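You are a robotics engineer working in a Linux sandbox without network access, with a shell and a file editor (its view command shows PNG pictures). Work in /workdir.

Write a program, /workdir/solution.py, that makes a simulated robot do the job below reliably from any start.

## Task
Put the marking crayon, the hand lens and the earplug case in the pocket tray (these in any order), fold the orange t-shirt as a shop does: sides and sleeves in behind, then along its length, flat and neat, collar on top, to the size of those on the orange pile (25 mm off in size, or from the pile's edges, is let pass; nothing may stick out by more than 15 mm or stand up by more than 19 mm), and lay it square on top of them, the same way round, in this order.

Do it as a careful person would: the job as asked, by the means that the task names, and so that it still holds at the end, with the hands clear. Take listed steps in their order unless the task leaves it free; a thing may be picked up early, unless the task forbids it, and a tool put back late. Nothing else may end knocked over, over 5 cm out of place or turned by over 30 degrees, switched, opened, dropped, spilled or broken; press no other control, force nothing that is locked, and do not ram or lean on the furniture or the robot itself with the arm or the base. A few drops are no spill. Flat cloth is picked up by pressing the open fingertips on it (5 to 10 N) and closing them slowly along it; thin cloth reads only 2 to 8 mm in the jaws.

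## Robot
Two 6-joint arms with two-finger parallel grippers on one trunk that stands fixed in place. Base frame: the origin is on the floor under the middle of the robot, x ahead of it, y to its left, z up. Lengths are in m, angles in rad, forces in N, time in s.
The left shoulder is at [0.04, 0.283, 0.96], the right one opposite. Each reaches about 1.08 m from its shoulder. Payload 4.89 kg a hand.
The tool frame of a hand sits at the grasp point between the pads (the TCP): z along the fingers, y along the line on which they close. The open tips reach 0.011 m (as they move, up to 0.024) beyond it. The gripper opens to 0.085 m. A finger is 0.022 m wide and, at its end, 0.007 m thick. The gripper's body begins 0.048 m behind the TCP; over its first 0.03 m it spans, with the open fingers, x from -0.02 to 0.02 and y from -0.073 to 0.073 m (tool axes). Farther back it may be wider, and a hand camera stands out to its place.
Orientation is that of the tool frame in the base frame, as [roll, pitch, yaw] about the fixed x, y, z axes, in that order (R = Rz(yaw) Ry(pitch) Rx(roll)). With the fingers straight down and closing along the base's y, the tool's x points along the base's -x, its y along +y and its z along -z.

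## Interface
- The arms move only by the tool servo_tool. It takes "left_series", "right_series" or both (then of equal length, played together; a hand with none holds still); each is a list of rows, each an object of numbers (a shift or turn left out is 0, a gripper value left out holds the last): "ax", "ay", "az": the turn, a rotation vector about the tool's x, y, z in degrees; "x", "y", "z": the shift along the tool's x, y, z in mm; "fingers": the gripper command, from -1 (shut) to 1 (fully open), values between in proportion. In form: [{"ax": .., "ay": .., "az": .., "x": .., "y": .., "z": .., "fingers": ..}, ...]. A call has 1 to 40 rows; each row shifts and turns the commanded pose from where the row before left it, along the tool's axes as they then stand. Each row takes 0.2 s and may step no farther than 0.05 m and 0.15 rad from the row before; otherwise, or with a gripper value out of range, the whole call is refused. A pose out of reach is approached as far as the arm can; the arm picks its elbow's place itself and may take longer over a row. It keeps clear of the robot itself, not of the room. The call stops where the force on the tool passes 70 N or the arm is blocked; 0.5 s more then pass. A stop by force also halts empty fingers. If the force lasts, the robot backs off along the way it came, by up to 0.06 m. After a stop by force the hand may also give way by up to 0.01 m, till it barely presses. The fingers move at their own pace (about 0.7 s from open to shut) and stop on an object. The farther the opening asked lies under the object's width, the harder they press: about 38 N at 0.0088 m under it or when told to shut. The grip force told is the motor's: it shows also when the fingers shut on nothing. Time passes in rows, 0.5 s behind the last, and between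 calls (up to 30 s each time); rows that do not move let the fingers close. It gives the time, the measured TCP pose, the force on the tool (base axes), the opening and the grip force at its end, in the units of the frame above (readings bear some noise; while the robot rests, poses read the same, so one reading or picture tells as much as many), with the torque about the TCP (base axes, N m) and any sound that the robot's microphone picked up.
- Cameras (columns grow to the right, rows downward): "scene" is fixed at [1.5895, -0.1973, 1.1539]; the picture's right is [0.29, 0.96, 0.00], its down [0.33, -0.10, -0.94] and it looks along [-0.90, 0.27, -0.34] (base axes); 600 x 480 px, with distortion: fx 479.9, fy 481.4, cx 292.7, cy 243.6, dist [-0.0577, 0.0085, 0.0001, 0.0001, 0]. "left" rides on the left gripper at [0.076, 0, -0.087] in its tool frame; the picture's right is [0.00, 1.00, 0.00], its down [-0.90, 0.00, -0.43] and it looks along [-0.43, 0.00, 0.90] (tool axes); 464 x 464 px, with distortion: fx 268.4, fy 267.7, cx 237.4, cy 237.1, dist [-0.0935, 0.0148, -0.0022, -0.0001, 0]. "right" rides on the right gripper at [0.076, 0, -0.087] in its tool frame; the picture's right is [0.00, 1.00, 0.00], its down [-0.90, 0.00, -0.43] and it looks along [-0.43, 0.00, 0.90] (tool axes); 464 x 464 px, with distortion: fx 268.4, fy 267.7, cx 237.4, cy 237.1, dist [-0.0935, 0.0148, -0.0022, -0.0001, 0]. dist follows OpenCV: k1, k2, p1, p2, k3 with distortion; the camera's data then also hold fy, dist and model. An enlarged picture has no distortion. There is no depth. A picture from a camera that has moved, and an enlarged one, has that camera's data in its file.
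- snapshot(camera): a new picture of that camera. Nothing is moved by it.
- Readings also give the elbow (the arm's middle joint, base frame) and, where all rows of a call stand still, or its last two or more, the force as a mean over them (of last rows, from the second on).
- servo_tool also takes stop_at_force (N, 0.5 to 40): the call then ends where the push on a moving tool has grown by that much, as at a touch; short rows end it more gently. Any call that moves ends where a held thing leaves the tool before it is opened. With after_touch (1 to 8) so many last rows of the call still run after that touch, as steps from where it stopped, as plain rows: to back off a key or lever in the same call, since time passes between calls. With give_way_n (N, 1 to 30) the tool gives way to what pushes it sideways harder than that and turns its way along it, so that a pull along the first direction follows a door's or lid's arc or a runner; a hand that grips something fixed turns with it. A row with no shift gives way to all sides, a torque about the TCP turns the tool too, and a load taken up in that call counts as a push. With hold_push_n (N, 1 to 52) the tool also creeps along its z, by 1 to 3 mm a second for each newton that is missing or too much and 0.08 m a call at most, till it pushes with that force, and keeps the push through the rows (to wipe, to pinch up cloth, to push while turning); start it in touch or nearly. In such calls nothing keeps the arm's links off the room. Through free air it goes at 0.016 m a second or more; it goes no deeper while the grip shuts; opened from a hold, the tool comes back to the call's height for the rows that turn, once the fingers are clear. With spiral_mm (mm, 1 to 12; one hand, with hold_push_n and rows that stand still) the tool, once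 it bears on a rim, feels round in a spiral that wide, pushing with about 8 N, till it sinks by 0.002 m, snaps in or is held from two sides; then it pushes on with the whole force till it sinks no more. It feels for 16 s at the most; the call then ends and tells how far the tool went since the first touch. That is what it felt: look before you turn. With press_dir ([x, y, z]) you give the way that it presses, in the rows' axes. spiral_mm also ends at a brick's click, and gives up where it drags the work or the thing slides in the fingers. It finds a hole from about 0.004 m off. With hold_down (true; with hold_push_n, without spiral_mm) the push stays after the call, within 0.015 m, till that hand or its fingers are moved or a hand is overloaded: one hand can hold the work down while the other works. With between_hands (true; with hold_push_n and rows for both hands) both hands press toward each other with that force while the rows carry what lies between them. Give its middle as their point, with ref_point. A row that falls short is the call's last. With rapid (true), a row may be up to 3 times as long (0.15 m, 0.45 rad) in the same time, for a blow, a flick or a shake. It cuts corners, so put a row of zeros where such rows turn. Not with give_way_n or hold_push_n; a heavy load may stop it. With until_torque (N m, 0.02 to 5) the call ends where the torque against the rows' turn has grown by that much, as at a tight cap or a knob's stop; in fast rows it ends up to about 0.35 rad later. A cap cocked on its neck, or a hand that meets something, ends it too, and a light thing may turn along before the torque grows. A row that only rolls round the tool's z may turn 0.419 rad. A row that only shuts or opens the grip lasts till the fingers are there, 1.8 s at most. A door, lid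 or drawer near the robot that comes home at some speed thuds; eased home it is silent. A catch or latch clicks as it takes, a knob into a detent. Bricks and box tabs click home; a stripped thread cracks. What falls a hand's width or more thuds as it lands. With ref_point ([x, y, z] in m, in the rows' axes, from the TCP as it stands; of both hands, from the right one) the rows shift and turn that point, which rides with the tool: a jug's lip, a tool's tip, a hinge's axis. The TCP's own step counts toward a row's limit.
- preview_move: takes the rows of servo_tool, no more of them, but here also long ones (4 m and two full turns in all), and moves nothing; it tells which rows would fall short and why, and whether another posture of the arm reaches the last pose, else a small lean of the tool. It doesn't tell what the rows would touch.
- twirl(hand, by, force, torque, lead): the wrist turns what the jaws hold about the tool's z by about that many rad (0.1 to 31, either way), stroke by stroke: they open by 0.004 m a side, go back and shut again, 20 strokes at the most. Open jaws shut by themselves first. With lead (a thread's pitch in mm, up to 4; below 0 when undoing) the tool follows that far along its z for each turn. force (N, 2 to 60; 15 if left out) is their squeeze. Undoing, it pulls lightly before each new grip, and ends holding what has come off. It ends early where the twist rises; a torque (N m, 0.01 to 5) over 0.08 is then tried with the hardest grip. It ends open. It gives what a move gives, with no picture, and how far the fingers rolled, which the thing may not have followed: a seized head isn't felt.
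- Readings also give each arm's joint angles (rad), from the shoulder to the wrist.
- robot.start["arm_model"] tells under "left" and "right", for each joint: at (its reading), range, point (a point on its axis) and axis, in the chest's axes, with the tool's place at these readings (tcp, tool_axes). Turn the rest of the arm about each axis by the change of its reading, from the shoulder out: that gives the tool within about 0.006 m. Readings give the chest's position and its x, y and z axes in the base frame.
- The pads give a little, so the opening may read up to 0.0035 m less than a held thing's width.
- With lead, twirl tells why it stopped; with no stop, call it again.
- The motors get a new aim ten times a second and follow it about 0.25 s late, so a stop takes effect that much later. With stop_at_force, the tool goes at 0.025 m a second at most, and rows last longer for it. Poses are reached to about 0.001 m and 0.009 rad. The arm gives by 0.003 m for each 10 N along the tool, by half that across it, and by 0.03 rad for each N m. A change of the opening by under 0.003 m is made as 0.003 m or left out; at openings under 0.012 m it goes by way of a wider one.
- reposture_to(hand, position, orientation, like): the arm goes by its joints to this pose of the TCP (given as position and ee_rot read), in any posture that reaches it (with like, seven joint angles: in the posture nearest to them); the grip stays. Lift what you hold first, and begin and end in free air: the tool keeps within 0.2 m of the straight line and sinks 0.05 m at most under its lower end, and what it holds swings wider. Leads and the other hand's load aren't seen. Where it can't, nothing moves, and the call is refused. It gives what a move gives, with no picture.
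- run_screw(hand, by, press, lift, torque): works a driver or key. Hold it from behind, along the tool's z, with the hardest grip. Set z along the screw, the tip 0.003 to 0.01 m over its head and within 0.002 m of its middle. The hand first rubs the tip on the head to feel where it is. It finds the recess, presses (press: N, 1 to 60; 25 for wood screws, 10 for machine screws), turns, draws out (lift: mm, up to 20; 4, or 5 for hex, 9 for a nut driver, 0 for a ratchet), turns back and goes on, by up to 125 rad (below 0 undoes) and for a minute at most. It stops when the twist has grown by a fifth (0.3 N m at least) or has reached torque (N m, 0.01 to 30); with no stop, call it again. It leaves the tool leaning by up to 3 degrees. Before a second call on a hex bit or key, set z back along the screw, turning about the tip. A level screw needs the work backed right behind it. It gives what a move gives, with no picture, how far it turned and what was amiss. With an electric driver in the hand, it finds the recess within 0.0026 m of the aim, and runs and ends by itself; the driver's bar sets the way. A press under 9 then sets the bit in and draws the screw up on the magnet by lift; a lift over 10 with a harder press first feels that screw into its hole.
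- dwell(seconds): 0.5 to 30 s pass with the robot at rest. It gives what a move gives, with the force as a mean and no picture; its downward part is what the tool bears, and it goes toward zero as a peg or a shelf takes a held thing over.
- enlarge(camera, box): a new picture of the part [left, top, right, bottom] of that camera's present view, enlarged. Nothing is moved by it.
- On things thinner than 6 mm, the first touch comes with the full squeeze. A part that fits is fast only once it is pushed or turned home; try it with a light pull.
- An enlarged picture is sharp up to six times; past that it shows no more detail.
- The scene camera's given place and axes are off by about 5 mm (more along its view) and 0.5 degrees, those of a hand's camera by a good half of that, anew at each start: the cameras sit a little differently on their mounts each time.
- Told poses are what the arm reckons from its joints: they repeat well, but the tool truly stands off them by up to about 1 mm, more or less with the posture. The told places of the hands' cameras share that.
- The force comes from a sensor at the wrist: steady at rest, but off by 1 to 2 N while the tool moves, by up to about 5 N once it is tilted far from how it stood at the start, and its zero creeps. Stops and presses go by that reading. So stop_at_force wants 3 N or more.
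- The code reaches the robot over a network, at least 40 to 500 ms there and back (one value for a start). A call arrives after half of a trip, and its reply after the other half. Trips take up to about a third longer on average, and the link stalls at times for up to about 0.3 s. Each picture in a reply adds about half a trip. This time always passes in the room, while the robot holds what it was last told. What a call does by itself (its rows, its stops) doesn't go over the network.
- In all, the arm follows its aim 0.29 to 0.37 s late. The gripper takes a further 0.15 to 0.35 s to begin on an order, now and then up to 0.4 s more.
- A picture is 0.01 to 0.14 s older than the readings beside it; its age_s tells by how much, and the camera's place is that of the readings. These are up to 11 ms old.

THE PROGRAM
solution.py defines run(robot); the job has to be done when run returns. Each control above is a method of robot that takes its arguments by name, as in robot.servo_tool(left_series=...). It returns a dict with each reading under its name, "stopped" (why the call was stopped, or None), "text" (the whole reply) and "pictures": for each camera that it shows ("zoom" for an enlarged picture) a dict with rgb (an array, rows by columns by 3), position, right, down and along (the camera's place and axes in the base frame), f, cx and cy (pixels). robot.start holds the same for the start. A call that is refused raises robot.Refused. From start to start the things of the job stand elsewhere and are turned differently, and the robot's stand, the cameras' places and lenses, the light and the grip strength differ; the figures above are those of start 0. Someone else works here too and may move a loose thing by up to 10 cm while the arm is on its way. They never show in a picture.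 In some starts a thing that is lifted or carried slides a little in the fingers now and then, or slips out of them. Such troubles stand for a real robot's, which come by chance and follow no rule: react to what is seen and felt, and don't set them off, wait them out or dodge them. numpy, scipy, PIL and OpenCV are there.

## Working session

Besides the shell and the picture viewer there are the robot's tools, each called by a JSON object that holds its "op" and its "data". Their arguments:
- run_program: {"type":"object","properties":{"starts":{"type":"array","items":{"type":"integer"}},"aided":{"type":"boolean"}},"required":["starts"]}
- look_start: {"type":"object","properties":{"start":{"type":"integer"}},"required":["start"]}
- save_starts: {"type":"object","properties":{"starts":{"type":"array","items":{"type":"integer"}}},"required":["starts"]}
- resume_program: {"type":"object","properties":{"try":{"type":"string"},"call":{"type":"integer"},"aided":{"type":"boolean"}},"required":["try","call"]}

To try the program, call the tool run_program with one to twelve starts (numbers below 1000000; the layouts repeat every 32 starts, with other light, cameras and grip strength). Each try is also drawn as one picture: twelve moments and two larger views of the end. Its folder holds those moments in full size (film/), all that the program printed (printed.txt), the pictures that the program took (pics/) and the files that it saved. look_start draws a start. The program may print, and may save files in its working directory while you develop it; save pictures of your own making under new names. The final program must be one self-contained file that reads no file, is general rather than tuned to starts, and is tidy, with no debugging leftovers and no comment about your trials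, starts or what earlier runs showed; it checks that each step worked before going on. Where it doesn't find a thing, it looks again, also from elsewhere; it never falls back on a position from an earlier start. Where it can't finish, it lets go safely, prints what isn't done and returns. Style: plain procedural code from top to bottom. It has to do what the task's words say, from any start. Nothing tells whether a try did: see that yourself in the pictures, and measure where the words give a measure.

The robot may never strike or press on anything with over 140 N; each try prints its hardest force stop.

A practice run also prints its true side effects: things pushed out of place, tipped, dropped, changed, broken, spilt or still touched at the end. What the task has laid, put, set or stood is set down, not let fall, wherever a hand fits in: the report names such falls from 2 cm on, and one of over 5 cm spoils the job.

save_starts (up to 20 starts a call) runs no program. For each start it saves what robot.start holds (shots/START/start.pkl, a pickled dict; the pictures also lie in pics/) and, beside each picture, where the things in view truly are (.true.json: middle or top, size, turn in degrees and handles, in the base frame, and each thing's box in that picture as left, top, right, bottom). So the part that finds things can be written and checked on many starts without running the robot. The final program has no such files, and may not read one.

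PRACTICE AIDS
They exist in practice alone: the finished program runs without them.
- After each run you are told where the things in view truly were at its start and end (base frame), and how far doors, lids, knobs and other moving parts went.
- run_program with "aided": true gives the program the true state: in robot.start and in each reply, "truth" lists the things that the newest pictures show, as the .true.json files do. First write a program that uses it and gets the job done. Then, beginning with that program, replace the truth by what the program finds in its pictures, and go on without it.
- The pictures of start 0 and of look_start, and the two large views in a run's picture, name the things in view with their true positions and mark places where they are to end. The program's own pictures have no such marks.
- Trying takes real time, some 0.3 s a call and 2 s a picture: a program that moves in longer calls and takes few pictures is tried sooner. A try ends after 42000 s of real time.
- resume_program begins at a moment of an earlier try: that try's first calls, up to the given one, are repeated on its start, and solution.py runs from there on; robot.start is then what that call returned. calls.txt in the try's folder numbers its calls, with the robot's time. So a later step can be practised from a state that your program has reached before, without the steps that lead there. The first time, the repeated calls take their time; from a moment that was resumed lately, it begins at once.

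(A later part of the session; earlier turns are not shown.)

```bash
cd /workdir; cat src/a_base.py src/b_vision.py
```

```text
import cv2
import numpy as np
from scipy import ndimage, stats
from scipy.spatial.transform import Rotation
import os, pickle, time  #DBG

# A hand's pose is [x, y, z, yaw, lean_x, lean_y] in m and degrees: the fingers point down, are
# turned by yaw (0: closing along y, camera toward the robot) and then lean toward (lean_x, lean_y).

TABLE = 0.74
TRAY_HEIGHT = 0.03
PILE_HEIGHT = 0.039
SHIRT_LENGTH = 0.69
PRINT_WIDTH = 0.186
PRINT_TO_SHOULDER = 0.205
ITEMS = {"marking crayon": (0.09, 0.018), "earplug case": (0.055, 0.038), "hand lens": (0.055, 0.025)}
HANDS = ("left", "right")
SIDE = {"left": 1, "right": -1}
DOWN = np.diag([-1.0, 1.0, -1.0])
FULL_GAP = 0.085
OTHER = {"left": "right", "right": "left"}
OTHER_VIEWS = ((0.0, 0.0), (0.06, -0.15), (0.06, 0.15), (-0.04, -0.25), (-0.04, 0.25))
GIVE = np.array([0.00015, 0.00015, 0.0003])

state = {}
V = {}  #DBG


class Trouble(Exception):
    """A step cannot be finished."""

def log(*a):  #DBG
    with open("log.txt", "a") as f:  #DBG
        print("[%.0f|%.1f]" % (time.time() - state["t0"], state["reply"]["time"]), *[np.round(v, 3) if isinstance(v, (np.ndarray, float)) else v for v in a], file=f)  #DBG
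def st():  #DBG
    r = state["reply"]  #DBG
    return " | ".join("%s %s F%s g%.1f/%.0f" % (h[0], np.round(r[h + "_position"], 3), r[h + "_wrist_force"], r[h + "_finger_gap"] * 1000, r[h + "_grip_force"]) for h in HANDS)  #DBG
def shirt_truth():  #DBG
    for t in state.get("truth") or []:  #DBG
        if t["name"] == "orange t-shirt":  #DBG
            return t  #DBG
def film(tag):  #DBG
    state["tag"] = tag; picture("scene"); t = shirt_truth()  #DBG
    log(tag, st(), *([t.get(k) for k in ("own_corners", "neck", "top_z")] if t else []))  #DBG

# ---------------------------------------------------------------- geometry


def unit(degrees):
    return np.array([np.cos(np.radians(degrees)), np.sin(np.radians(degrees))])


def heading(v):
    return float(np.degrees(np.arctan2(v[1], v[0])))


def turned(v, degrees):
    c, s = unit(degrees)
    return np.asarray(v, float) @ np.array([[c, s], [-s, c]])


def wrap(angle, period=360):
    return (angle + period / 2) % period - period / 2


def make_pose(xy, z, yaw=0.0, lean=(0.0, 0.0)):
    return np.array([xy[0], xy[1], z, yaw, lean[0], lean[1]], float)


def at_height(pose, z):
    return np.r_[pose[:2], z, pose[3:]]


def swing(lean):
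    return cv2.Rodrigues(np.radians([lean[1], -lean[0], 0.0]))[0]


def axes_of(pose):
    c, s = unit(pose[3])
    return swing(pose[4:]) @ np.array([[c, -s, 0], [s, c, 0], [0, 0, 1]]) @ DOWN


def pose_of(position, axes):
    z = axes[:, 2]
    lean = np.degrees(np.arccos(np.clip(-z[2], -1, 1))) * unit(heading(z))
    return np.r_[position, heading((swing(lean).T @ axes @ DOWN)[:, 0]), lean]


def tip_length(gap):
    """How far the fingertips stand out beyond the TCP at this opening."""
    return float(np.interp(gap, [0.02, 0.04, 0.06, 0.085], [0.0236, 0.0219, 0.0184, 0.0104]))


def reachable(hand, pose, spare=0.004):
    """Whether the arm reaches the pose, with its wrist and camera clear of the table."""
    axes = axes_of(pose)
    base = np.array([0.06, 0.42 * SIDE[hand], 0.96])
    offset = -0.133 * SIDE[hand]
    wrist = pose[:3] - 0.242 * axes[:, 2] - base
    radius = np.hypot(wrist[0], wrist[1])
    if radius < 0.2:
        return False
    across = np.r_[unit(heading(wrist) - np.degrees(np.arcsin(offset / radius)) + 90), 0]
    outward = np.cross(axes[:, 2], across)
    outward /= np.linalg.norm(outward)
    forearm_end = wrist - offset * across - 0.1 * outward
    camera = pose[:3] + axes @ [0.076, 0, -0.087]
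    return bool(np.linalg.norm(forearm_end) < 0.816 - spare
                and outward @ axes[:, 0] < 0.965
                and base[2] + forearm_end[2] > TABLE + 0.115
                and camera[2] > TABLE + 0.055)


def outward_of(hand, xy):
    """The heading in which a lean gains the hand most reach at this spot."""
    return heading(np.asarray(xy) - [0.06, 0.29 * SIDE[hand]])


def leaned(hand, pose):
    """The pose with the least extra lean that brings it within reach."""
    options = (pose + np.r_[0, 0, 0, 0, extra * unit(outward_of(hand, pose[:2]))] for extra in range(0, 50, 2))
    return next((option for option in options if reachable(hand, option)), pose)


def tips_at(hand, xy, height, yaw, lean=(0.0, 0.0), gap=0.0, toward=None, most=74):
    """The pose with the fingertips at this height over a spot, leaning on as far as reach demands, or None."""
    toward = outward_of(hand, xy) if toward is None else toward
    for extra in range(0, most + 1, 2):
        pose = make_pose(xy, TABLE + height, yaw, np.asarray(lean) + extra * unit(toward))
        axes = axes_of(pose)
        pose[:3] -= tip_length(gap) * axes[:, 2]
        pose[2] += 0.011 * abs(axes[2, 0]) + (gap / 2 + 0.007) * abs(axes[2, 1])
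        if reachable(hand, pose):
            return pose
    return None


def level_tips(hand, xy, height, yaw, gap, lean=(0.0, 0.0), most=36):
    """As tips_at, but leaning on only square to the jaws, so that neither fingertip rises over the other."""
    toward = yaw if unit(yaw) @ unit(outward_of(hand, xy)) > 0 else yaw + 180
    return tips_at(hand, xy, height, yaw, lean, gap, toward, most)


def raised(pose, by):
    return at_height(pose, pose[2] + by)


def shifted(pose, step, up=0.0):
    return pose + np.r_[step, up, 0, 0, 0]


# ---------------------------------------------------------------- motion


def reading(hand, name):
    return np.array(state["reply"][hand + "_" + name], float)


def measured(hand):
    axes = Rotation.from_euler("xyz", reading(hand, "ee_rot")).as_matrix()
    return pose_of(reading(hand, "position"), axes)


def where(hand):
    """The pose that the hand was last sent to."""
    return state["aim"][hand].copy()


def finger_value(gap):
    return float(np.clip(2 * gap / FULL_GAP - 1, -1, 1))


def play(tracks, gaps=None, **options):
    """Runs one pose a row for each hand in tracks; gaps gives the opening of each row or of all."""
    count = len(next(iter(tracks.values())))
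    for first in range(0, count, 40):
        series = {}
        for hand, track in tracks.items():
            before, rows = state["aim"][hand], []
            gap = (gaps or {}).get(hand)
            for i, pose in enumerate(track[first:first + 40], first):
                axes = axes_of(before)
                shift = axes.T @ (pose[:3] - before[:3]) * 1000
                turn = Rotation.from_matrix(axes.T @ axes_of(pose)).as_rotvec(degrees=True)
                row = {k: round(float(v), 4) for k, v in zip(("x", "y", "z", "ax", "ay", "az"), np.r_[shift, turn])}
                if gap is not None:
                    state["gap"][hand] = gap[i] if np.ndim(gap) else gap
                    row["fingers"] = finger_value(state["gap"][hand])
                rows.append(row)
                before = pose
            series[hand + "_series"] = rows
            state["aim"][hand] = np.array(before, float)
        reply = state["reply"] = state["robot"].servo_tool(**series, **options)
        stopped = reply["stopped"]
        for hand in tracks:
            aim, now = state["aim"][hand], measured(hand)
            axes = axes_of(now)
            now[:3] -= axes @ (GIVE * (axes.T @ reading(hand, "wrist_force")))
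            now[3] = aim[3] + wrap(now[3] - aim[3])
            miss = now[:2] - aim[:2] if "hold_push_n" in options else now[:3] - aim[:3]
            if not stopped and np.linalg.norm(miss) > 0.012:
                stopped = "the %s hand fell short" % hand
                log("SHORT", hand, aim, now, reply["text"][:200].replace("\n", " "))  #DBG
            state["aim"][hand] = now
        if stopped:
            if "as much as was asked" not in stopped: log("STOP", stopped[:120], st())  #DBG
            return stopped
    return None


def move(ways, step=0.048, gaps=None, **options):
    """Moves each hand through its list of poses, the hands together. Returns why it stopped, or None."""
    turn = 20 if options.get("rapid") else 8
    tracks = {hand: [] for hand in ways}
    now = {hand: where(hand) for hand in ways}
    for goals in zip(*ways.values()):
        change = {hand: np.asarray(goal, float) - now[hand] for hand, goal in zip(ways, goals)}
        count = max(max(np.linalg.norm(d[:3]) / step, np.linalg.norm(d[3:]) / turn) for d in change.values())
        count = max(1, int(np.ceil(count)))
        for hand in ways:
            tracks[hand] += [now[hand] + change[hand] * (i + 1) / count for i in range(count)]
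            now[hand] = tracks[hand][-1]
    return play(tracks, gaps, **options)


def travel(goals, gaps=None, clear=0.885):
    """Takes empty hands to their goals by way of a clear height."""
    if any(goal is None for goal in goals.values()):
        raise Trouble("a place is out of reach")
    for rapid in (True, False, False):
        ways = {hand: [] for hand in goals}
        if any(where(hand)[2] < clear - 0.03 for hand in goals):
            for hand in goals:
                ways[hand] += [leaned(hand, at_height(where(hand), max(where(hand)[2], clear)))]
        for hand, goal in goals.items():
            ways[hand] = 2 * ways[hand] + [goal if goal[2] >= clear else leaned(hand, at_height(goal, clear))]
        stopped = move(ways, 0.11 if rapid else 0.048, gaps, rapid=rapid)
        if not stopped and any(goal[2] < clear for goal in goals.values()):
            stopped = move({hand: [goal] for hand, goal in goals.items()}, 0.025)
        if not stopped:
            return
        move({hand: [raised(where(hand), 0.03) - [0.03, 0, 0, 0, 0, 0]] for hand in goals})
    raise Trouble("the hands cannot get to their places")


def set_gaps(gaps):
    return play({hand: [where(hand)] for hand in gaps}, gaps)


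def gap_of(hand):
    return float(reading(hand, "finger_gap"))


def grips_something(hand):
    return gap_of(hand) > 0.0012 and state["gap"][hand] < gap_of(hand) - 0.001


def parking(hand):
    return make_pose((0.5, 0.6 * SIDE[hand]), 1.08)



# ---------------------------------------------------------------- vision


def picture(camera):
    reply = state["robot"].snapshot(camera=camera)
    state["truth"] = reply.get("truth"); state["n"] = state.get("n", 0) + 1  #DBG
    pickle.dump((dict(reply["pictures"][camera], camera=camera), reply.get("truth")), open("p%03d_%s_%s.pkl" % (state["n"], state.get("tag", ""), camera), "wb"))  #DBG
    return reply["pictures"][camera]


def look_down(hand, y, x=0.66):
    return leaned(hand, make_pose((x, y), 1.22, 0, (12, 0)))


def look_round(shift=(0.0, 0.0), apart=0.25):
    """A picture from each hand, from high over the table."""
    travel({hand: look_down(hand, state["middle"] + apart * SIDE[hand] + shift[1], 0.66 + shift[0]) for hand in HANDS},
           {hand: FULL_GAP for hand in HANDS})
    return [picture(hand) for hand in HANDS]


def project(pic, points):
    """Pixels of base-frame points, and their undistorted directions in the picture."""
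    d = np.asarray(points, float) - pic["position"]
    depth = np.maximum(d @ pic["along"], 1e-3)
    x, y = d @ pic["right"] / depth, d @ pic["down"] / depth
    k1, k2, p1, p2, k3 = pic["dist"]
    r2 = np.minimum(x * x + y * y, 2.5)
    gain = 1 + r2 * (k1 + r2 * (k2 + r2 * k3))
    u = x * gain + 2 * p1 * x * y + p2 * (r2 + 2 * x * x)
    v = y * gain + p1 * (r2 + 2 * y * y) + 2 * p2 * x * y
    return pic["cx"] + pic["f"] * u, pic["cy"] + pic["fy"] * v, x, y


def top_view(pics, height, box=(0.46, 1.22, -1.0, 0.9), res=0.002):
    """Hands' pictures laid on one level over the table (rows along x, columns along y), the table made white.

    Each spot is taken from the nearest camera that sees it.
    """
    x, y = np.meshgrid(np.arange(box[0], box[1], res), np.arange(box[2], box[3], res), indexing="ij")
    spots = np.stack([x, y, np.full_like(x, TABLE + height)], -1)
    rgb, eye = np.zeros(spots.shape, np.float32), np.full(spots.shape, 9.0, np.float32)
    for pic in pics:
        u, v, right, down = project(pic, spots)
        rows, columns = pic["rgb"].shape[:2]
        clear_of_fingers = (down < 0.125) | ((np.abs(right) < 0.24) & (down < 0.5))
        use = (u > 1) & (u < columns - 2) & (v > 1) & (v < rows - 2) & clear_of_fingers
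        use &= np.abs(y - pic["position"][1]) < np.abs(y - eye[..., 1])
        laid = cv2.remap(pic["rgb"], np.float32(np.clip(u, -9, 9999)), np.float32(np.clip(v, -9, 9999)), cv2.INTER_LINEAR)
        pixels = pic["rgb"][:rows * 3 // 5:3, ::3].reshape(-1, 3).astype(np.float32)
        grey = pixels[(np.ptp(pixels, axis=1) < 0.22 * pixels.max(1)) & (pixels.max(1) > 70)]
        white = np.percentile(grey, 65, axis=0) if len(grey) > 100 else np.full(3, 160.0)
        rgb[use], eye[use] = laid[use] / white, pic["position"]
    hue, saturation, value = cv2.split(cv2.cvtColor(rgb, cv2.COLOR_RGB2HSV))
    return dict(rgb=rgb, hue=hue, saturation=saturation, value=value, seen=eye[..., 2] < 9, eye=eye,
                x=x, y=y, xy=spots[..., :2], height=height, res=res)


def box_round(xy, reach):
    return xy[0] - reach, xy[0] + reach, xy[1] - reach, xy[1] + reach


def disc(view, diameter):
    n = int(diameter / view["res"]) | 1
    return cv2.getStructuringElement(cv2.MORPH_ELLIPSE, (n, n))


def opened(view, mask, diameter):
    return cv2.morphologyEx(mask.astype(np.uint8), cv2.MORPH_OPEN, disc(view, diameter)) > 0


def closed(view, mask, diameter):
    return cv2.morphologyEx(mask.astype(np.uint8), cv2.MORPH_CLOSE, disc(view, diameter)) > 0


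def grown(view, mask, margin):
    return cv2.dilate(mask.astype(np.uint8), disc(view, 2 * margin)) > 0


def coloured(view, name):
    low, high, saturation = dict(orange=(3, 36, 0.42), yellow=(37, 64, 0.45), green=(85, 170, 0.14),
                                 blue=(200, 240, 0.36), purple=(242, 352, 0.2))[name]
    return (view["hue"] > low) & (view["hue"] < high) & (view["saturation"] > saturation) & (view["value"] > 0.14)


def blobs(view, mask, least_area):
    """The connected parts of a mask with their holes filled, the largest first."""
    outlines = cv2.findContours(mask.astype(np.uint8), cv2.RETR_EXTERNAL, cv2.CHAIN_APPROX_SIMPLE)[0]
    return [cv2.drawContours(np.zeros(mask.shape, np.uint8), [outline], -1, 1, cv2.FILLED) > 0
            for outline in sorted(outlines, key=cv2.contourArea, reverse=True)
            if cv2.contourArea(outline) * view["res"] ** 2 >= least_area]


def area_of(view, mask):
    return mask.sum() * view["res"] ** 2


def rectangle(points):
    """The least rectangle round the points; its heading is that of the long side."""
    centre, (a, b), angle = cv2.minAreaRect((points * 1000).astype(np.float32))
    if a < b:
        a, b, angle = b, a, angle + 90
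    return dict(centre=np.array(centre) / 1000, length=a / 1000, width=b / 1000, heading=wrap(angle, 180))


def inside(rect, points, margin=0.0):
    local = turned(np.asarray(points) - rect["centre"], -rect["heading"])
    return (np.abs(local[..., 0]) < rect["length"] / 2 + margin) & (np.abs(local[..., 1]) < rect["width"] / 2 + margin)


def spot_of(rect, along, across=0.0):
    return rect["centre"] + turned([along, across], rect["heading"])


def corners_of(rect):
    return np.array([spot_of(rect, a * rect["length"] / 2, b * rect["width"] / 2) for a in (-1, 1) for b in (-1, 1)])


def hidden_by(view, rect, height, margin):
    """The part of a view that shows a block of this outline and height."""
    eye = view["eye"]
    scale = (eye[..., 2:] - TABLE - height) / (eye[..., 2:] - TABLE - view["height"])
    return inside(rect, view["xy"], margin) | inside(rect, eye[..., :2] + (view["xy"] - eye[..., :2]) * scale, margin)


def wholly_seen(view, mask):
    return not (grown(view, mask, 0.006) & ~view["seen"]).any()


def edge_line(points, outward, low, high):
    """The outline's edge on one side, between two places along it: the heading of its normal and its offset."""
    local = turned(points, -outward)
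    places = np.arange(low, high, 0.01)
    far = np.array([local[np.abs(local[:, 1] - place) < 0.005, 0].max(initial=-9) for place in places])
    if (far > -9).sum() < 5:
        raise Trouble("an edge of the shirt cannot be made out")
    slope, offset = stats.theilslopes(far[far > -9], places[far > -9], method="joint")[:2]
    return outward - np.degrees(np.arctan(slope)), offset / np.hypot(1, slope)


def ends_of(points, normal, offset, inset):
    """The two spots of a line that lie just inside the outline, from right to left as seen along its normal."""
    local = turned(points, -normal)
    along = local[np.abs(local[:, 0] - offset) < 0.008, 1]
    if len(along) == 0:
        raise Trouble("a fold line misses the shirt")
    return turned([offset, along.min() + inset], normal), turned([offset, along.max() - inset], normal)


def find_table_edge(pics):
    """The x of the table's near edge: the sharp line along y that all pictures have at the same place."""
    scores = []
    for pic in pics:
        view = top_view([pic], 0.0)
        grey = cv2.blur(view["rgb"].mean(2), (21, 1))
        step = np.abs(grey[3:] - grey[:-3])
        fair = ndimage.minimum_filter(view["seen"] & (view["saturation"] < 0.2), (9, 21))[2:-1]
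        sharp = step - ndimage.median_filter(step, (15, 1))
        scores.append((np.minimum(sharp, 0.03) * fair).sum(1) / np.maximum(fair.sum(1), 150))
    score = np.min([ndimage.maximum_filter1d(s, 7) for s in scores], 0) + 0.2 * np.mean(scores, 0)
    x = view["x"][2:-1, 0]
    return float(x[np.argmax(np.where(x < 0.8, score, -1))])


def find_table_end(pic, start, side):
    """The y at which the table's top ends, on going outward from start to the left (1) or right (-1)."""
    view = top_view([pic], 0.0, (state["edge"] + 0.03, state["edge"] + 0.45, start - 0.4, start + 0.4))
    colour = cv2.blur(view["rgb"], (1, 21))
    step = np.abs(colour[:, 3:] - colour[:, :-3]).max(2)
    fair = ndimage.minimum_filter(view["seen"], (21, 9))[:, 2:-1]
    sharp = np.median(np.where(fair, step - ndimage.median_filter(step, (1, 15)), 1), 0)
    beyond = (view["y"][0, 2:-1] - start) * side
    return start + side * beyond[(beyond > 0) & (sharp > 0.02)].min(initial=0.35)


def find_tray(pic):
    view = top_view([pic], TRAY_HEIGHT - 0.004)
    for blob in blobs(view, opened(view, closed(view, coloured(view, "blue"), 0.008), 0.004), 0.012):
        rect = rectangle(view["xy"][blob])
        if 0.19 < rect["length"] < 0.26 and 0.115 < rect["width"] < 0.18 and wholly_seen(view, blob):
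            return rect
    return None


def find_pile(pic, near=None, beside=None):
    """The outline of the pile of folded shirts; it is to cover the spot near, and the outline beside is no part of it."""
    view = top_view([pic], state["pile_height"] - 0.007, (0.36, 1.26, -1.1, 0.5))
    mask = coloured(view, "orange") & ~(inside(beside, view["xy"], 0.012) if beside else np.False_)
    for blob in blobs(view, opened(view, mask, 0.006), 0.06):
        rect = rectangle(view["xy"][blob])
        full = area_of(view, blob) > 0.78 * rect["length"] * rect["width"]
        if (full and rect["length"] < min(0.45, 1.55 * rect["width"]) and wholly_seen(view, blob)
                and (near is None or inside(rect, near))):
            return rect
    return None


def find_shirt(pics, height=0.006):
    """The loose shirt: the points that it covers, and those of the print on its chest."""
    view = top_view(pics, height)
    free = ~hidden_by(view, state["pile"], PILE_HEIGHT, 0.008)
    cloth = closed(view, (coloured(view, "orange") | coloured(view, "purple")) & free, 0.008)
    found = blobs(view, opened(view, cloth, 0.006), 0.02)
    cv2.imwrite(state.get("tag", "") + ".png", np.clip(view["rgb"][..., ::-1] * 170, 0, 255).astype(np.uint8))  #DBG
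    if not found:
        return None
    red, blue = view["rgb"][..., 0], view["rgb"][..., 2]
    printed = (red < 1.5 * blue) & ~grown(view, ~found[0], 0.008)
    ink = blobs(view, closed(view, opened(view, printed, 0.006), 0.03), 0.001)
    return dict(points=view["xy"][found[0]], area=area_of(view, found[0]), ink=view["xy"][ink[0]] if ink else None)


def lens_ring(view, allowed):
    """The middle of the hand lens's black ring: the darkest round spot without colour that is no part of a line."""
    chroma = view["saturation"] * view["value"]
    black = np.clip(0.7 - view["value"], 0, 0.3) * (chroma < 0.12) * view["seen"]
    spot, around = [cv2.filter2D(black, -1, disc(view, size) / disc(view, size).sum()) for size in (0.022, 0.06)]
    steps = [np.round(0.024 / view["res"] * unit(angle)).astype(int) for angle in range(0, 180, 15)]
    flanked = np.max([np.minimum(np.roll(spot, step, (0, 1)), np.roll(spot, -step, (0, 1))) for step in steps], 0)
    fair = allowed & ~grown(view, coloured(view, "orange"), 0.009) & ~grown(view, ~view["seen"], 0.02)
    score = (spot - 1.5 * around - flanked) * fair
    best = np.unravel_index(np.argmax(score), score.shape)
    state["score"] = score[best]  #DBG
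    return view["xy"][best] if score[best] > 0.055 else None


def lens_heading(view, ring):
    """The way from the ring to the steel cover: the cover's sides and end show as edges there."""
    grey = cv2.GaussianBlur(view["rgb"].mean(2), (0, 0), 0.0007 / view["res"])
    plain = ~grown(view, coloured(view, "orange") | coloured(view, "green") | coloured(view, "yellow"), 0.002)
    gx, gy = [np.where(plain, g, 0) / view["res"] for g in np.gradient(grey)]

    def edge(angle, along, across, normal):
        spots = ring + turned(np.stack(np.broadcast_arrays(along, across), -1), angle)
        index = np.moveaxis((spots - view["xy"][0, 0]) / view["res"], -1, 0)
        n = unit(angle + normal)
        slope = n[0] * ndimage.map_coordinates(gx, index, order=1) + n[1] * ndimage.map_coordinates(gy, index, order=1)
        return np.sqrt(np.abs(slope.mean(1)).max())

    run = np.linspace(0.016, 0.037, 12)[None]
    side = np.linspace(0.006, 0.016, 11)[:, None]
    end = np.linspace(0.036, 0.048, 13)[:, None]
    return max(range(-180, 180, 4), key=lambda a: edge(a, run, side, 90) + edge(a, run, -side, 90)
               + edge(a, end, np.linspace(-0.007, 0.007, 8)[None], 0))


def find_item(view, name, allowed):
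    """The outline of a small item among the allowed spots of a view, or None."""
    length, width = ITEMS[name]
    if name == "hand lens":
        ring = lens_ring(view, allowed)
        if ring is None:
            return None
        angle = lens_heading(view, ring)
        return dict(centre=ring + 0.018 * unit(angle), heading=wrap(angle, 180), length=length, width=width)
    mask = coloured(view, "green" if name == "earplug case" else "yellow") & allowed
    for blob in blobs(view, grown(view, mask, 0.004), 0.3 * length * width):
        rect = rectangle(view["xy"][blob & mask])
        if 0.45 * length < rect["length"] < 1.5 * length and rect["width"] > width - 0.011:
            return dict(rect, length=length, width=width)
    return None


def items_in_tray(view):
    """The names of the small things in the tray. The lens shows on its blue floor as a patch of steel and black."""
    tray, names = state["tray"], []
    patch = inside(tray, view["xy"], -0.018) & ((view["saturation"] < 0.24) | (view["value"] < 0.25))
    for name in ("marking crayon", "earplug case"):
        item = find_item(view, name, inside(tray, view["xy"], 0.05))
        if item and inside(tray, item["centre"], -0.01):
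            names.append(name)
            patch &= ~inside(item, view["xy"], 0.007)
    if 0.0004 < area_of(view, opened(view, patch, 0.006)) < 0.0025:
        names.append("hand lens")
    return names
```

```bash
cd /workdir; cat src/c_items.py src/e_run.py
```

```text
# ---------------------------------------------------------------- the small things


def find_places():
    """Finds the table's edge, the tray and the pile."""
    state.update(middle=-0.05, tray=None, pile=None, pile_height=PILE_HEIGHT)
    for shift in OTHER_VIEWS:
        pics = look_round(shift, 0.36)
        if shift == OTHER_VIEWS[0]:
            state["edge"] = find_table_edge(pics)
        note_places(pics)
        if state["tray"] and state["pile"]:
            state["ends"] = (find_table_end(pics[1], corners_of(state["pile"])[:, 1].min() - 0.01, -1),
                             find_table_end(pics[0], corners_of(state["tray"])[:, 1].max() + 0.01, 1))
            state["middle"] = state["tray"]["centre"][1] - 0.43
            state["size"] = state["pile"]["length"], min(state["pile"]["width"], 0.775 * state["pile"]["length"])
            log("places", state["edge"], state["tray"], state["pile"])  #DBG
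            return
    raise Trouble("the tray or the pile cannot be found")


def note_places(pics):
    """Takes the places of tray and pile from a look round. Tells whether the tray is in view."""
    tray = find_tray(pics[0])
    state["tray"] = tray or state["tray"]
    state["pile"] = find_pile(pics[1]) or state["pile"]
    return tray is not None


def on_table(view):
    return ((view["x"] > state["edge"] + 0.004) & (view["y"] > state["pile"]["centre"][1] - 0.18)
            & (view["y"] < state["tray"]["centre"][1] + 0.16))


def clutter_in(view, item, others):
    """What a finger must not land on beside an item."""
    mask = coloured(view, "orange") | (coloured(view, "blue") & inside(state["tray"], view["xy"], 0.01))
    for other in others:
        mask |= inside(other, view["xy"], 0.002)
    return mask & ~inside(item, view["xy"], 0.003)


def grip_for(hand, item, view, others):
    """How the hand can take an item with both fingers clear of everything else, or None."""
    clutter = view["xy"][clutter_in(view, item, others)]
    options = [(0.0, 0, item["width"])]
    if item["length"] < 0.06:
        options.append((0.0, 90, item["length"]))
    options += [(share * item["length"], 0, item["width"]) for share in (0.16, -0.16, 0.3, -0.3)]
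    for room in (0.022, 0.014):
        for along, turn, width in options:
            spot, yaw = spot_of(item, along), wrap(item["heading"] + turn, 180)
            fingers = dict(centre=spot, heading=yaw, length=0.022, width=width + room + 0.014)
            if inside(fingers, clutter, 0.003).sum() * view["res"] ** 2 < 1e-5:
                pose = level_tips(hand, spot, 0.004, yaw, width, most=22 if hand == "left" else 34)
                if pose is not None:
                    return dict(pose=pose, width=width, gap=width + room, item=item)
    return None


def holds(hand, grip):
    return abs(gap_of(hand) - grip["width"]) < 0.4 * grip["width"] and reading(hand, "grip_force") > 5


def pick_up(hand, name, grip, others):
    """Looks at the item from close by and takes it. Returns the grip, or None."""
    travel({OTHER[hand]: parking(OTHER[hand])})
    for _ in range(3):
        travel({hand: leaned(hand, raised(grip["pose"], 0.095))}, {hand: FULL_GAP})
        before = grip["item"]["centre"]
        view = top_view([picture(hand)], 0.011, box_round(before, 0.15), 0.001)
        near = np.linalg.norm(view["xy"] - before, axis=2) < (0.055 if name == "hand lens" else 0.2)
        item = find_item(view, name, on_table(view) & near)
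        grip = item and grip_for(hand, item, view, others)
        log("close", hand, name, item, grip and grip["pose"])  #DBG
        if not grip:
            return None
        if np.linalg.norm(item["centre"] - before) < 0.025:
            break
    pose = grip["pose"]
    stopped = (move({hand: [leaned(hand, raised(pose, 0.06)), raised(pose, 0.026)]}, 0.03, {hand: grip["gap"]})
               or move({hand: [pose]}, 0.005, stop_at_force=6))
    if stopped and where(hand)[2] > pose[2] + 0.005:
        if not lies_on_cloth(view, item):
            return None
        move({hand: [raised(where(hand), 0.005)]})
    set_gaps({hand: grip["width"] - 0.009})
    if holds(hand, grip):
        move({hand: [raised(where(hand), 0.015)]})
    log("picked", st())  #DBG
    if holds(hand, grip):
        return grip
    set_gaps({hand: FULL_GAP})
    return None


def lies_on_cloth(view, item):
    rim = inside(item, view["xy"], 0.02) & ~inside(item, view["xy"], 0.006) & view["seen"]
    return rim.any() and coloured(view, "orange")[rim].mean() > 0.7


def placing_pose(hand, grip, centre, direction, floor):
    """The pose that lays the held item at a spot, its length along the given heading."""
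    pose, item = grip["pose"], grip["item"]
    turn = wrap(direction - item["heading"], 180)
    for turn in sorted((turn, turn - 180, turn + 180), key=lambda t: abs(pose[3] + t)):
        xy = centre + turned(pose[:2] - item["centre"], turn)
        place = make_pose(xy, pose[2] + floor, pose[3] + turn, turned(pose[4:], turn))
        if abs(place[3]) <= 125 and reachable(hand, place):
            return place
    return None


def carry_item(hand, grip, place):
    """Takes the held item, low over the cloth, to above its place. Tells whether it is still held."""
    over = [leaned(hand, at_height(pose, grip["pose"][2] + 0.085)) for pose in (where(hand), place)]
    for _ in range(2):
        if move({hand: over}) and holds(hand, grip):
            over = over[1:]
        else:
            break
    return holds(hand, grip)


def set_down(hand, grip, place):
    if not move({hand: [raised(place, 0.025)]}, 0.03):
        move({hand: [raised(place, -0.002)]}, 0.005, stop_at_force=4)
    log("set down", place[2], st())  #DBG
    set_gaps({hand: grip["width"] + 0.016})
    move({hand: [leaned(hand, raised(where(hand), 0.06))]}, 0.03)


def tray_has_moved(pic):
    tray = state["tray"]
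    view = top_view([pic], TRAY_HEIGHT / 2, box_round(tray["centre"], 0.25))
    blue = opened(view, coloured(view, "blue"), 0.006)
    bare = opened(view, view["seen"] & (view["saturation"] < 0.25) & (view["value"] > 0.6), 0.03)
    wrong = (blue & ~inside(tray, view["xy"], 0.018)) | (bare & inside(tray, view["xy"], -0.018))
    log("tray check", area_of(view, wrong))  #DBG
    return area_of(view, wrong) > 0.0015


def put_in_tray(name, grip):
    slot = 0.062 * (list(ITEMS).index(name) - 1)
    for _ in range(3):
        tray = state["tray"]
        centre = tray["centre"] + slot * unit(tray["heading"])
        for lean in (1.0, 0.5, 0.0):
            place = placing_pose("left", dict(grip, pose=grip["pose"] * [1, 1, 1, 1, lean, lean]), centre, tray["heading"] + 90, 0.004)
            if place is not None:
                break
        else:
            set_down("left", grip, grip["pose"])
            raise Trouble("the tray is out of reach")
        if not carry_item("left", grip, place):
            return
        if not tray_has_moved(picture("left")):
            break
        move({"left": [leaned("left", make_pose(tray["centre"] - [0.06, 0], 1.12, 0, (8, 0)))]})
        state["tray"] = find_tray(picture("left")) or tray
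    set_down("left", grip, place)


def hand_over(grip, view, others):
    """Lays what the right hand holds on a free spot that the left hand reaches."""
    clutter = clutter_in(view, grip["item"], others) | ~view["seen"]
    room = ndimage.distance_transform_edt(~clutter) * view["res"]
    left, right = [np.linalg.norm(view["xy"] - [0.06, 0.42 * SIDE[hand]], axis=2) for hand in HANDS]
    cost = (2 * np.maximum(left - 0.9, 0) + 30 * np.maximum(0.055 - room, 0) + 0.5 * view["y"]
            + 9 * ((view["x"] < state["edge"] + 0.05) | (left > 0.985) | (right > 0.88)))
    spot = view["xy"][np.unravel_index(np.argmin(cost), cost.shape)]
    place = placing_pose("right", grip, spot, outward_of("left", spot), 0.0)
    log("relay", spot, place)  #DBG
    if place is None:
        place = grip["pose"]
    if carry_item("right", grip, place):
        set_down("right", grip, place)


def slide_clear(item, view, others):
    """Slides an item that cannot be gripped where it lies to a freer and nearer spot, with a fingertip on it."""
    hand = "right" if item["centre"][1] < state["middle"] + 0.1 else "left"
    clutter = view["xy"][clutter_in(view, item, others)]

    def merit(step):
        room = [np.linalg.norm(clutter - item["centre"] - share * step, axis=1).min(initial=0.06) for share in (0.4, 1)]
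        spot = item["centre"] + step
        reach = np.linalg.norm(spot - [0.06, 0.42 * SIDE[hand]])
        return sum(room) - max(reach - 0.9, 0) - (spot[0] < state["edge"] + 0.05)

    step = max((0.05 * unit(angle) for angle in range(0, 360, 20)), key=merit)
    start = tips_at(hand, item["centre"], 0.06, wrap(outward_of(hand, item["centre"]), 180))
    log("slide", item, step)  #DBG
    travel({OTHER[hand]: parking(OTHER[hand])})
    travel({hand: start}, {hand: 0.0})
    if move({hand: [raised(start, -0.052)]}, 0.005, stop_at_force=3):
        move({hand: [shifted(where(hand), step)]}, 0.008, hold_push_n=4)


def stow_items():
    """Puts the small things in the tray; what the left hand cannot reach, the right hand brings to it."""
    misses, stowed, last_seen, in_vain = 0, [], {}, []
    for _ in range(22):
        state["tag"] = "I"  #DBG
        pics = look_round(OTHER_VIEWS[misses % len(OTHER_VIEWS)])
        view = top_view(pics, 0.012)
        if note_places(pics):
            stowed = items_in_tray(view)
        if len(stowed) == len(ITEMS):
            return
        area = {name: on_table(view) for name in ITEMS}
        area["hand lens"] &= ~inside(state["tray"], view["xy"], 0.004)
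        for spot in in_vain[-2:]:
            area["hand lens"] &= np.linalg.norm(view["xy"] - spot, axis=2) > 0.045
        found = {name: find_item(view, name, area[name]) for name in ITEMS if name not in stowed}
        loose = {name: item for name, item in found.items() if item and not inside(state["tray"], item["centre"], -0.01)}
        log("items", {n: i and (np.round(i["centre"], 3).tolist(), round(i["heading"])) for n, i in found.items()}, stowed, state.get("score"))  #DBG
        if not loose:
            misses, in_vain = misses + 1, []
            continue
        last_seen.update(loose)
        others = {name: [item for other, item in last_seen.items() if other not in [name] + stowed] for name in loose}
        plans = ((hand, name, grip_for(hand, item, view, others[name])) for hand in HANDS for name, item in loose.items())
        hand, name, grip = next((plan for plan in plans if plan[2]), (None, next(iter(loose)), None))
        if not grip:
            slide_clear(loose[name], view, others[name])
            continue
        grip = pick_up(hand, name, grip, others[name])
        if not grip:
            misses += 1
            in_vain += [loose[name]["centre"]] * (name == "hand lens")
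        elif hand == "left":
            put_in_tray(name, grip)
            misses = 0
        else:
            hand_over(grip, view, others[name])
    raise Trouble("not all of the small things could be put in the tray")


# ---------------------------------------------------------------- the job


def check_stack():
    """Looks whether the shirt lies print up, the right way round and within the outline that the bare pile had."""
    below = state["pile"]
    view = top_view([look_over(below["centre"], "right")], state["pile_height"], (0.4, 1.16, -1.0, 0.9))
    cv2.imwrite("E.png", np.clip(view["rgb"][..., ::-1] * 170, 0, 255).astype(np.uint8)); film("E")  #DBG
    cloth = opened(view, coloured(view, "orange"), 0.006)
    outside = area_of(view, cloth & ~inside(below, view["xy"], 0.028))
    printed = view["xy"][coloured(view, "purple") & inside(below, view["xy"])]
    log("stack", outside, len(printed), below)  #DBG
    stereo("S1")  #DBG
    if outside > 0.001 or len(printed) < 200 or (printed.mean(0) - below["centre"]) @ unit(below["heading"]) > 0.03:
        raise Trouble("the shirt does not lie square and face up on the pile")


def stereo(tag):  #DBG
    state["tag"] = tag; c = state["pile"]["centre"]  #DBG
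    for dy in (-0.07, 0.07):  #DBG
        travel({"right": leaned("right", make_pose((min(c[0] - 0.03, 0.84), c[1] + dy), 1.08))}); picture("right")  #DBG
    film(tag)  #DBG
def pat_flat():
    """Pats the stacked shirt down with the fingertips, row by row from its chest to its fold."""
    pile, gap, way = state["pile"], 0.07, []
    stereo("S2")  #DBG
    for row, along in enumerate(V["rows"]):
        for across in ((0.077, -0.077), (-0.045, 0.045))[row % 2]:
            pose = level_tips("right", spot_of(pile, along, across), PILE_HEIGHT + V["pat"], pile["heading"], gap)
            if pose is not None:
                way += [leaned("right", raised(pose, 0.05)), pose, pose, leaned("right", raised(pose, 0.05))]
    travel({"right": way[0] if way else None}, {"right": gap})
    if move({"right": way}, 0.03):
        raise Trouble("the shirt could not be patted flat")
    stereo("S3")  #DBG


def return_pile(home):
    state["tag"] = "F"  #DBG
    look_at_pile(state["pile"]["centre"])
    push_pile(home)
    if np.linalg.norm(state["pile"]["centre"] - home["centre"]) > 0.045:
        raise Trouble("the pile is not back in its place")


def return_tray(home):
    state["tag"] = "F"  #DBG
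    look_at_tray(state["tray"]["centre"])
    draw_tray(home["centre"])
    if np.linalg.norm(state["tray"]["centre"] - home["centre"]) > 0.045:
        raise Trouble("the tray is not back in its place")


def clear_hands():
    travel({hand: parking(hand) for hand in HANDS}, {hand: FULL_GAP for hand in HANDS})


def attempt(step, *arguments):
    """Runs a part of the job. If it cannot be finished, lets go safely and says so."""
    try:
        step(*arguments)
        return True
    except (Trouble, state["robot"].Refused) as trouble:
        print("Not done:", trouble)
        log("FAIL", trouble, st()); film("X")  #DBG
    except Exception:  #DBG
        import traceback; log("FAIL", traceback.format_exc()[-700:], st()); film("X")  #DBG
    if step is not lay_down:
        attempt(lay_down)
    return False


def run(robot):
    state.update(robot=robot, reply=robot.start, gap={hand: FULL_GAP for hand in HANDS})
    state["aim"] = {hand: measured(hand) for hand in HANDS}
    state["t0"] = time.time(); i = int(os.getcwd().split("start")[-1]) // 32 % 12  #DBG
    V.update(cap=4200, dh=(0.015, 0.021)[i % 2], dwipe=0.055, cwipe=(0.02, 0.04)[i // 2 % 2], crise=(0.012, 0.0)[i // 2 % 2], drag=(0.0, 0.025)[i // 3 % 2], pat=(0.005, 0.01, 0.005)[i // 4])  #DBG
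    V["rows"] = (0.05, 0.0, -0.05, -0.1, -0.14) if i < 8 else (0.11, 0.07, 0.03, -0.01, -0.05, -0.08, -0.11, -0.135, -0.155)  #DBG
    log(i, V)  #DBG
    if attempt(find_places):
        attempt(stow_items)
        pile, tray = state["pile"], state["tray"]
        state["tag"] = "R"  #DBG
        stacked = attempt(fold_shirt)
        if stacked:
            state["tag"] = "E"  #DBG
            attempt(check_stack)
        attempt(return_pile, pile)
        if stacked:
            attempt(pat_flat)
        attempt(return_tray, tray)
    attempt(clear_hands)
```

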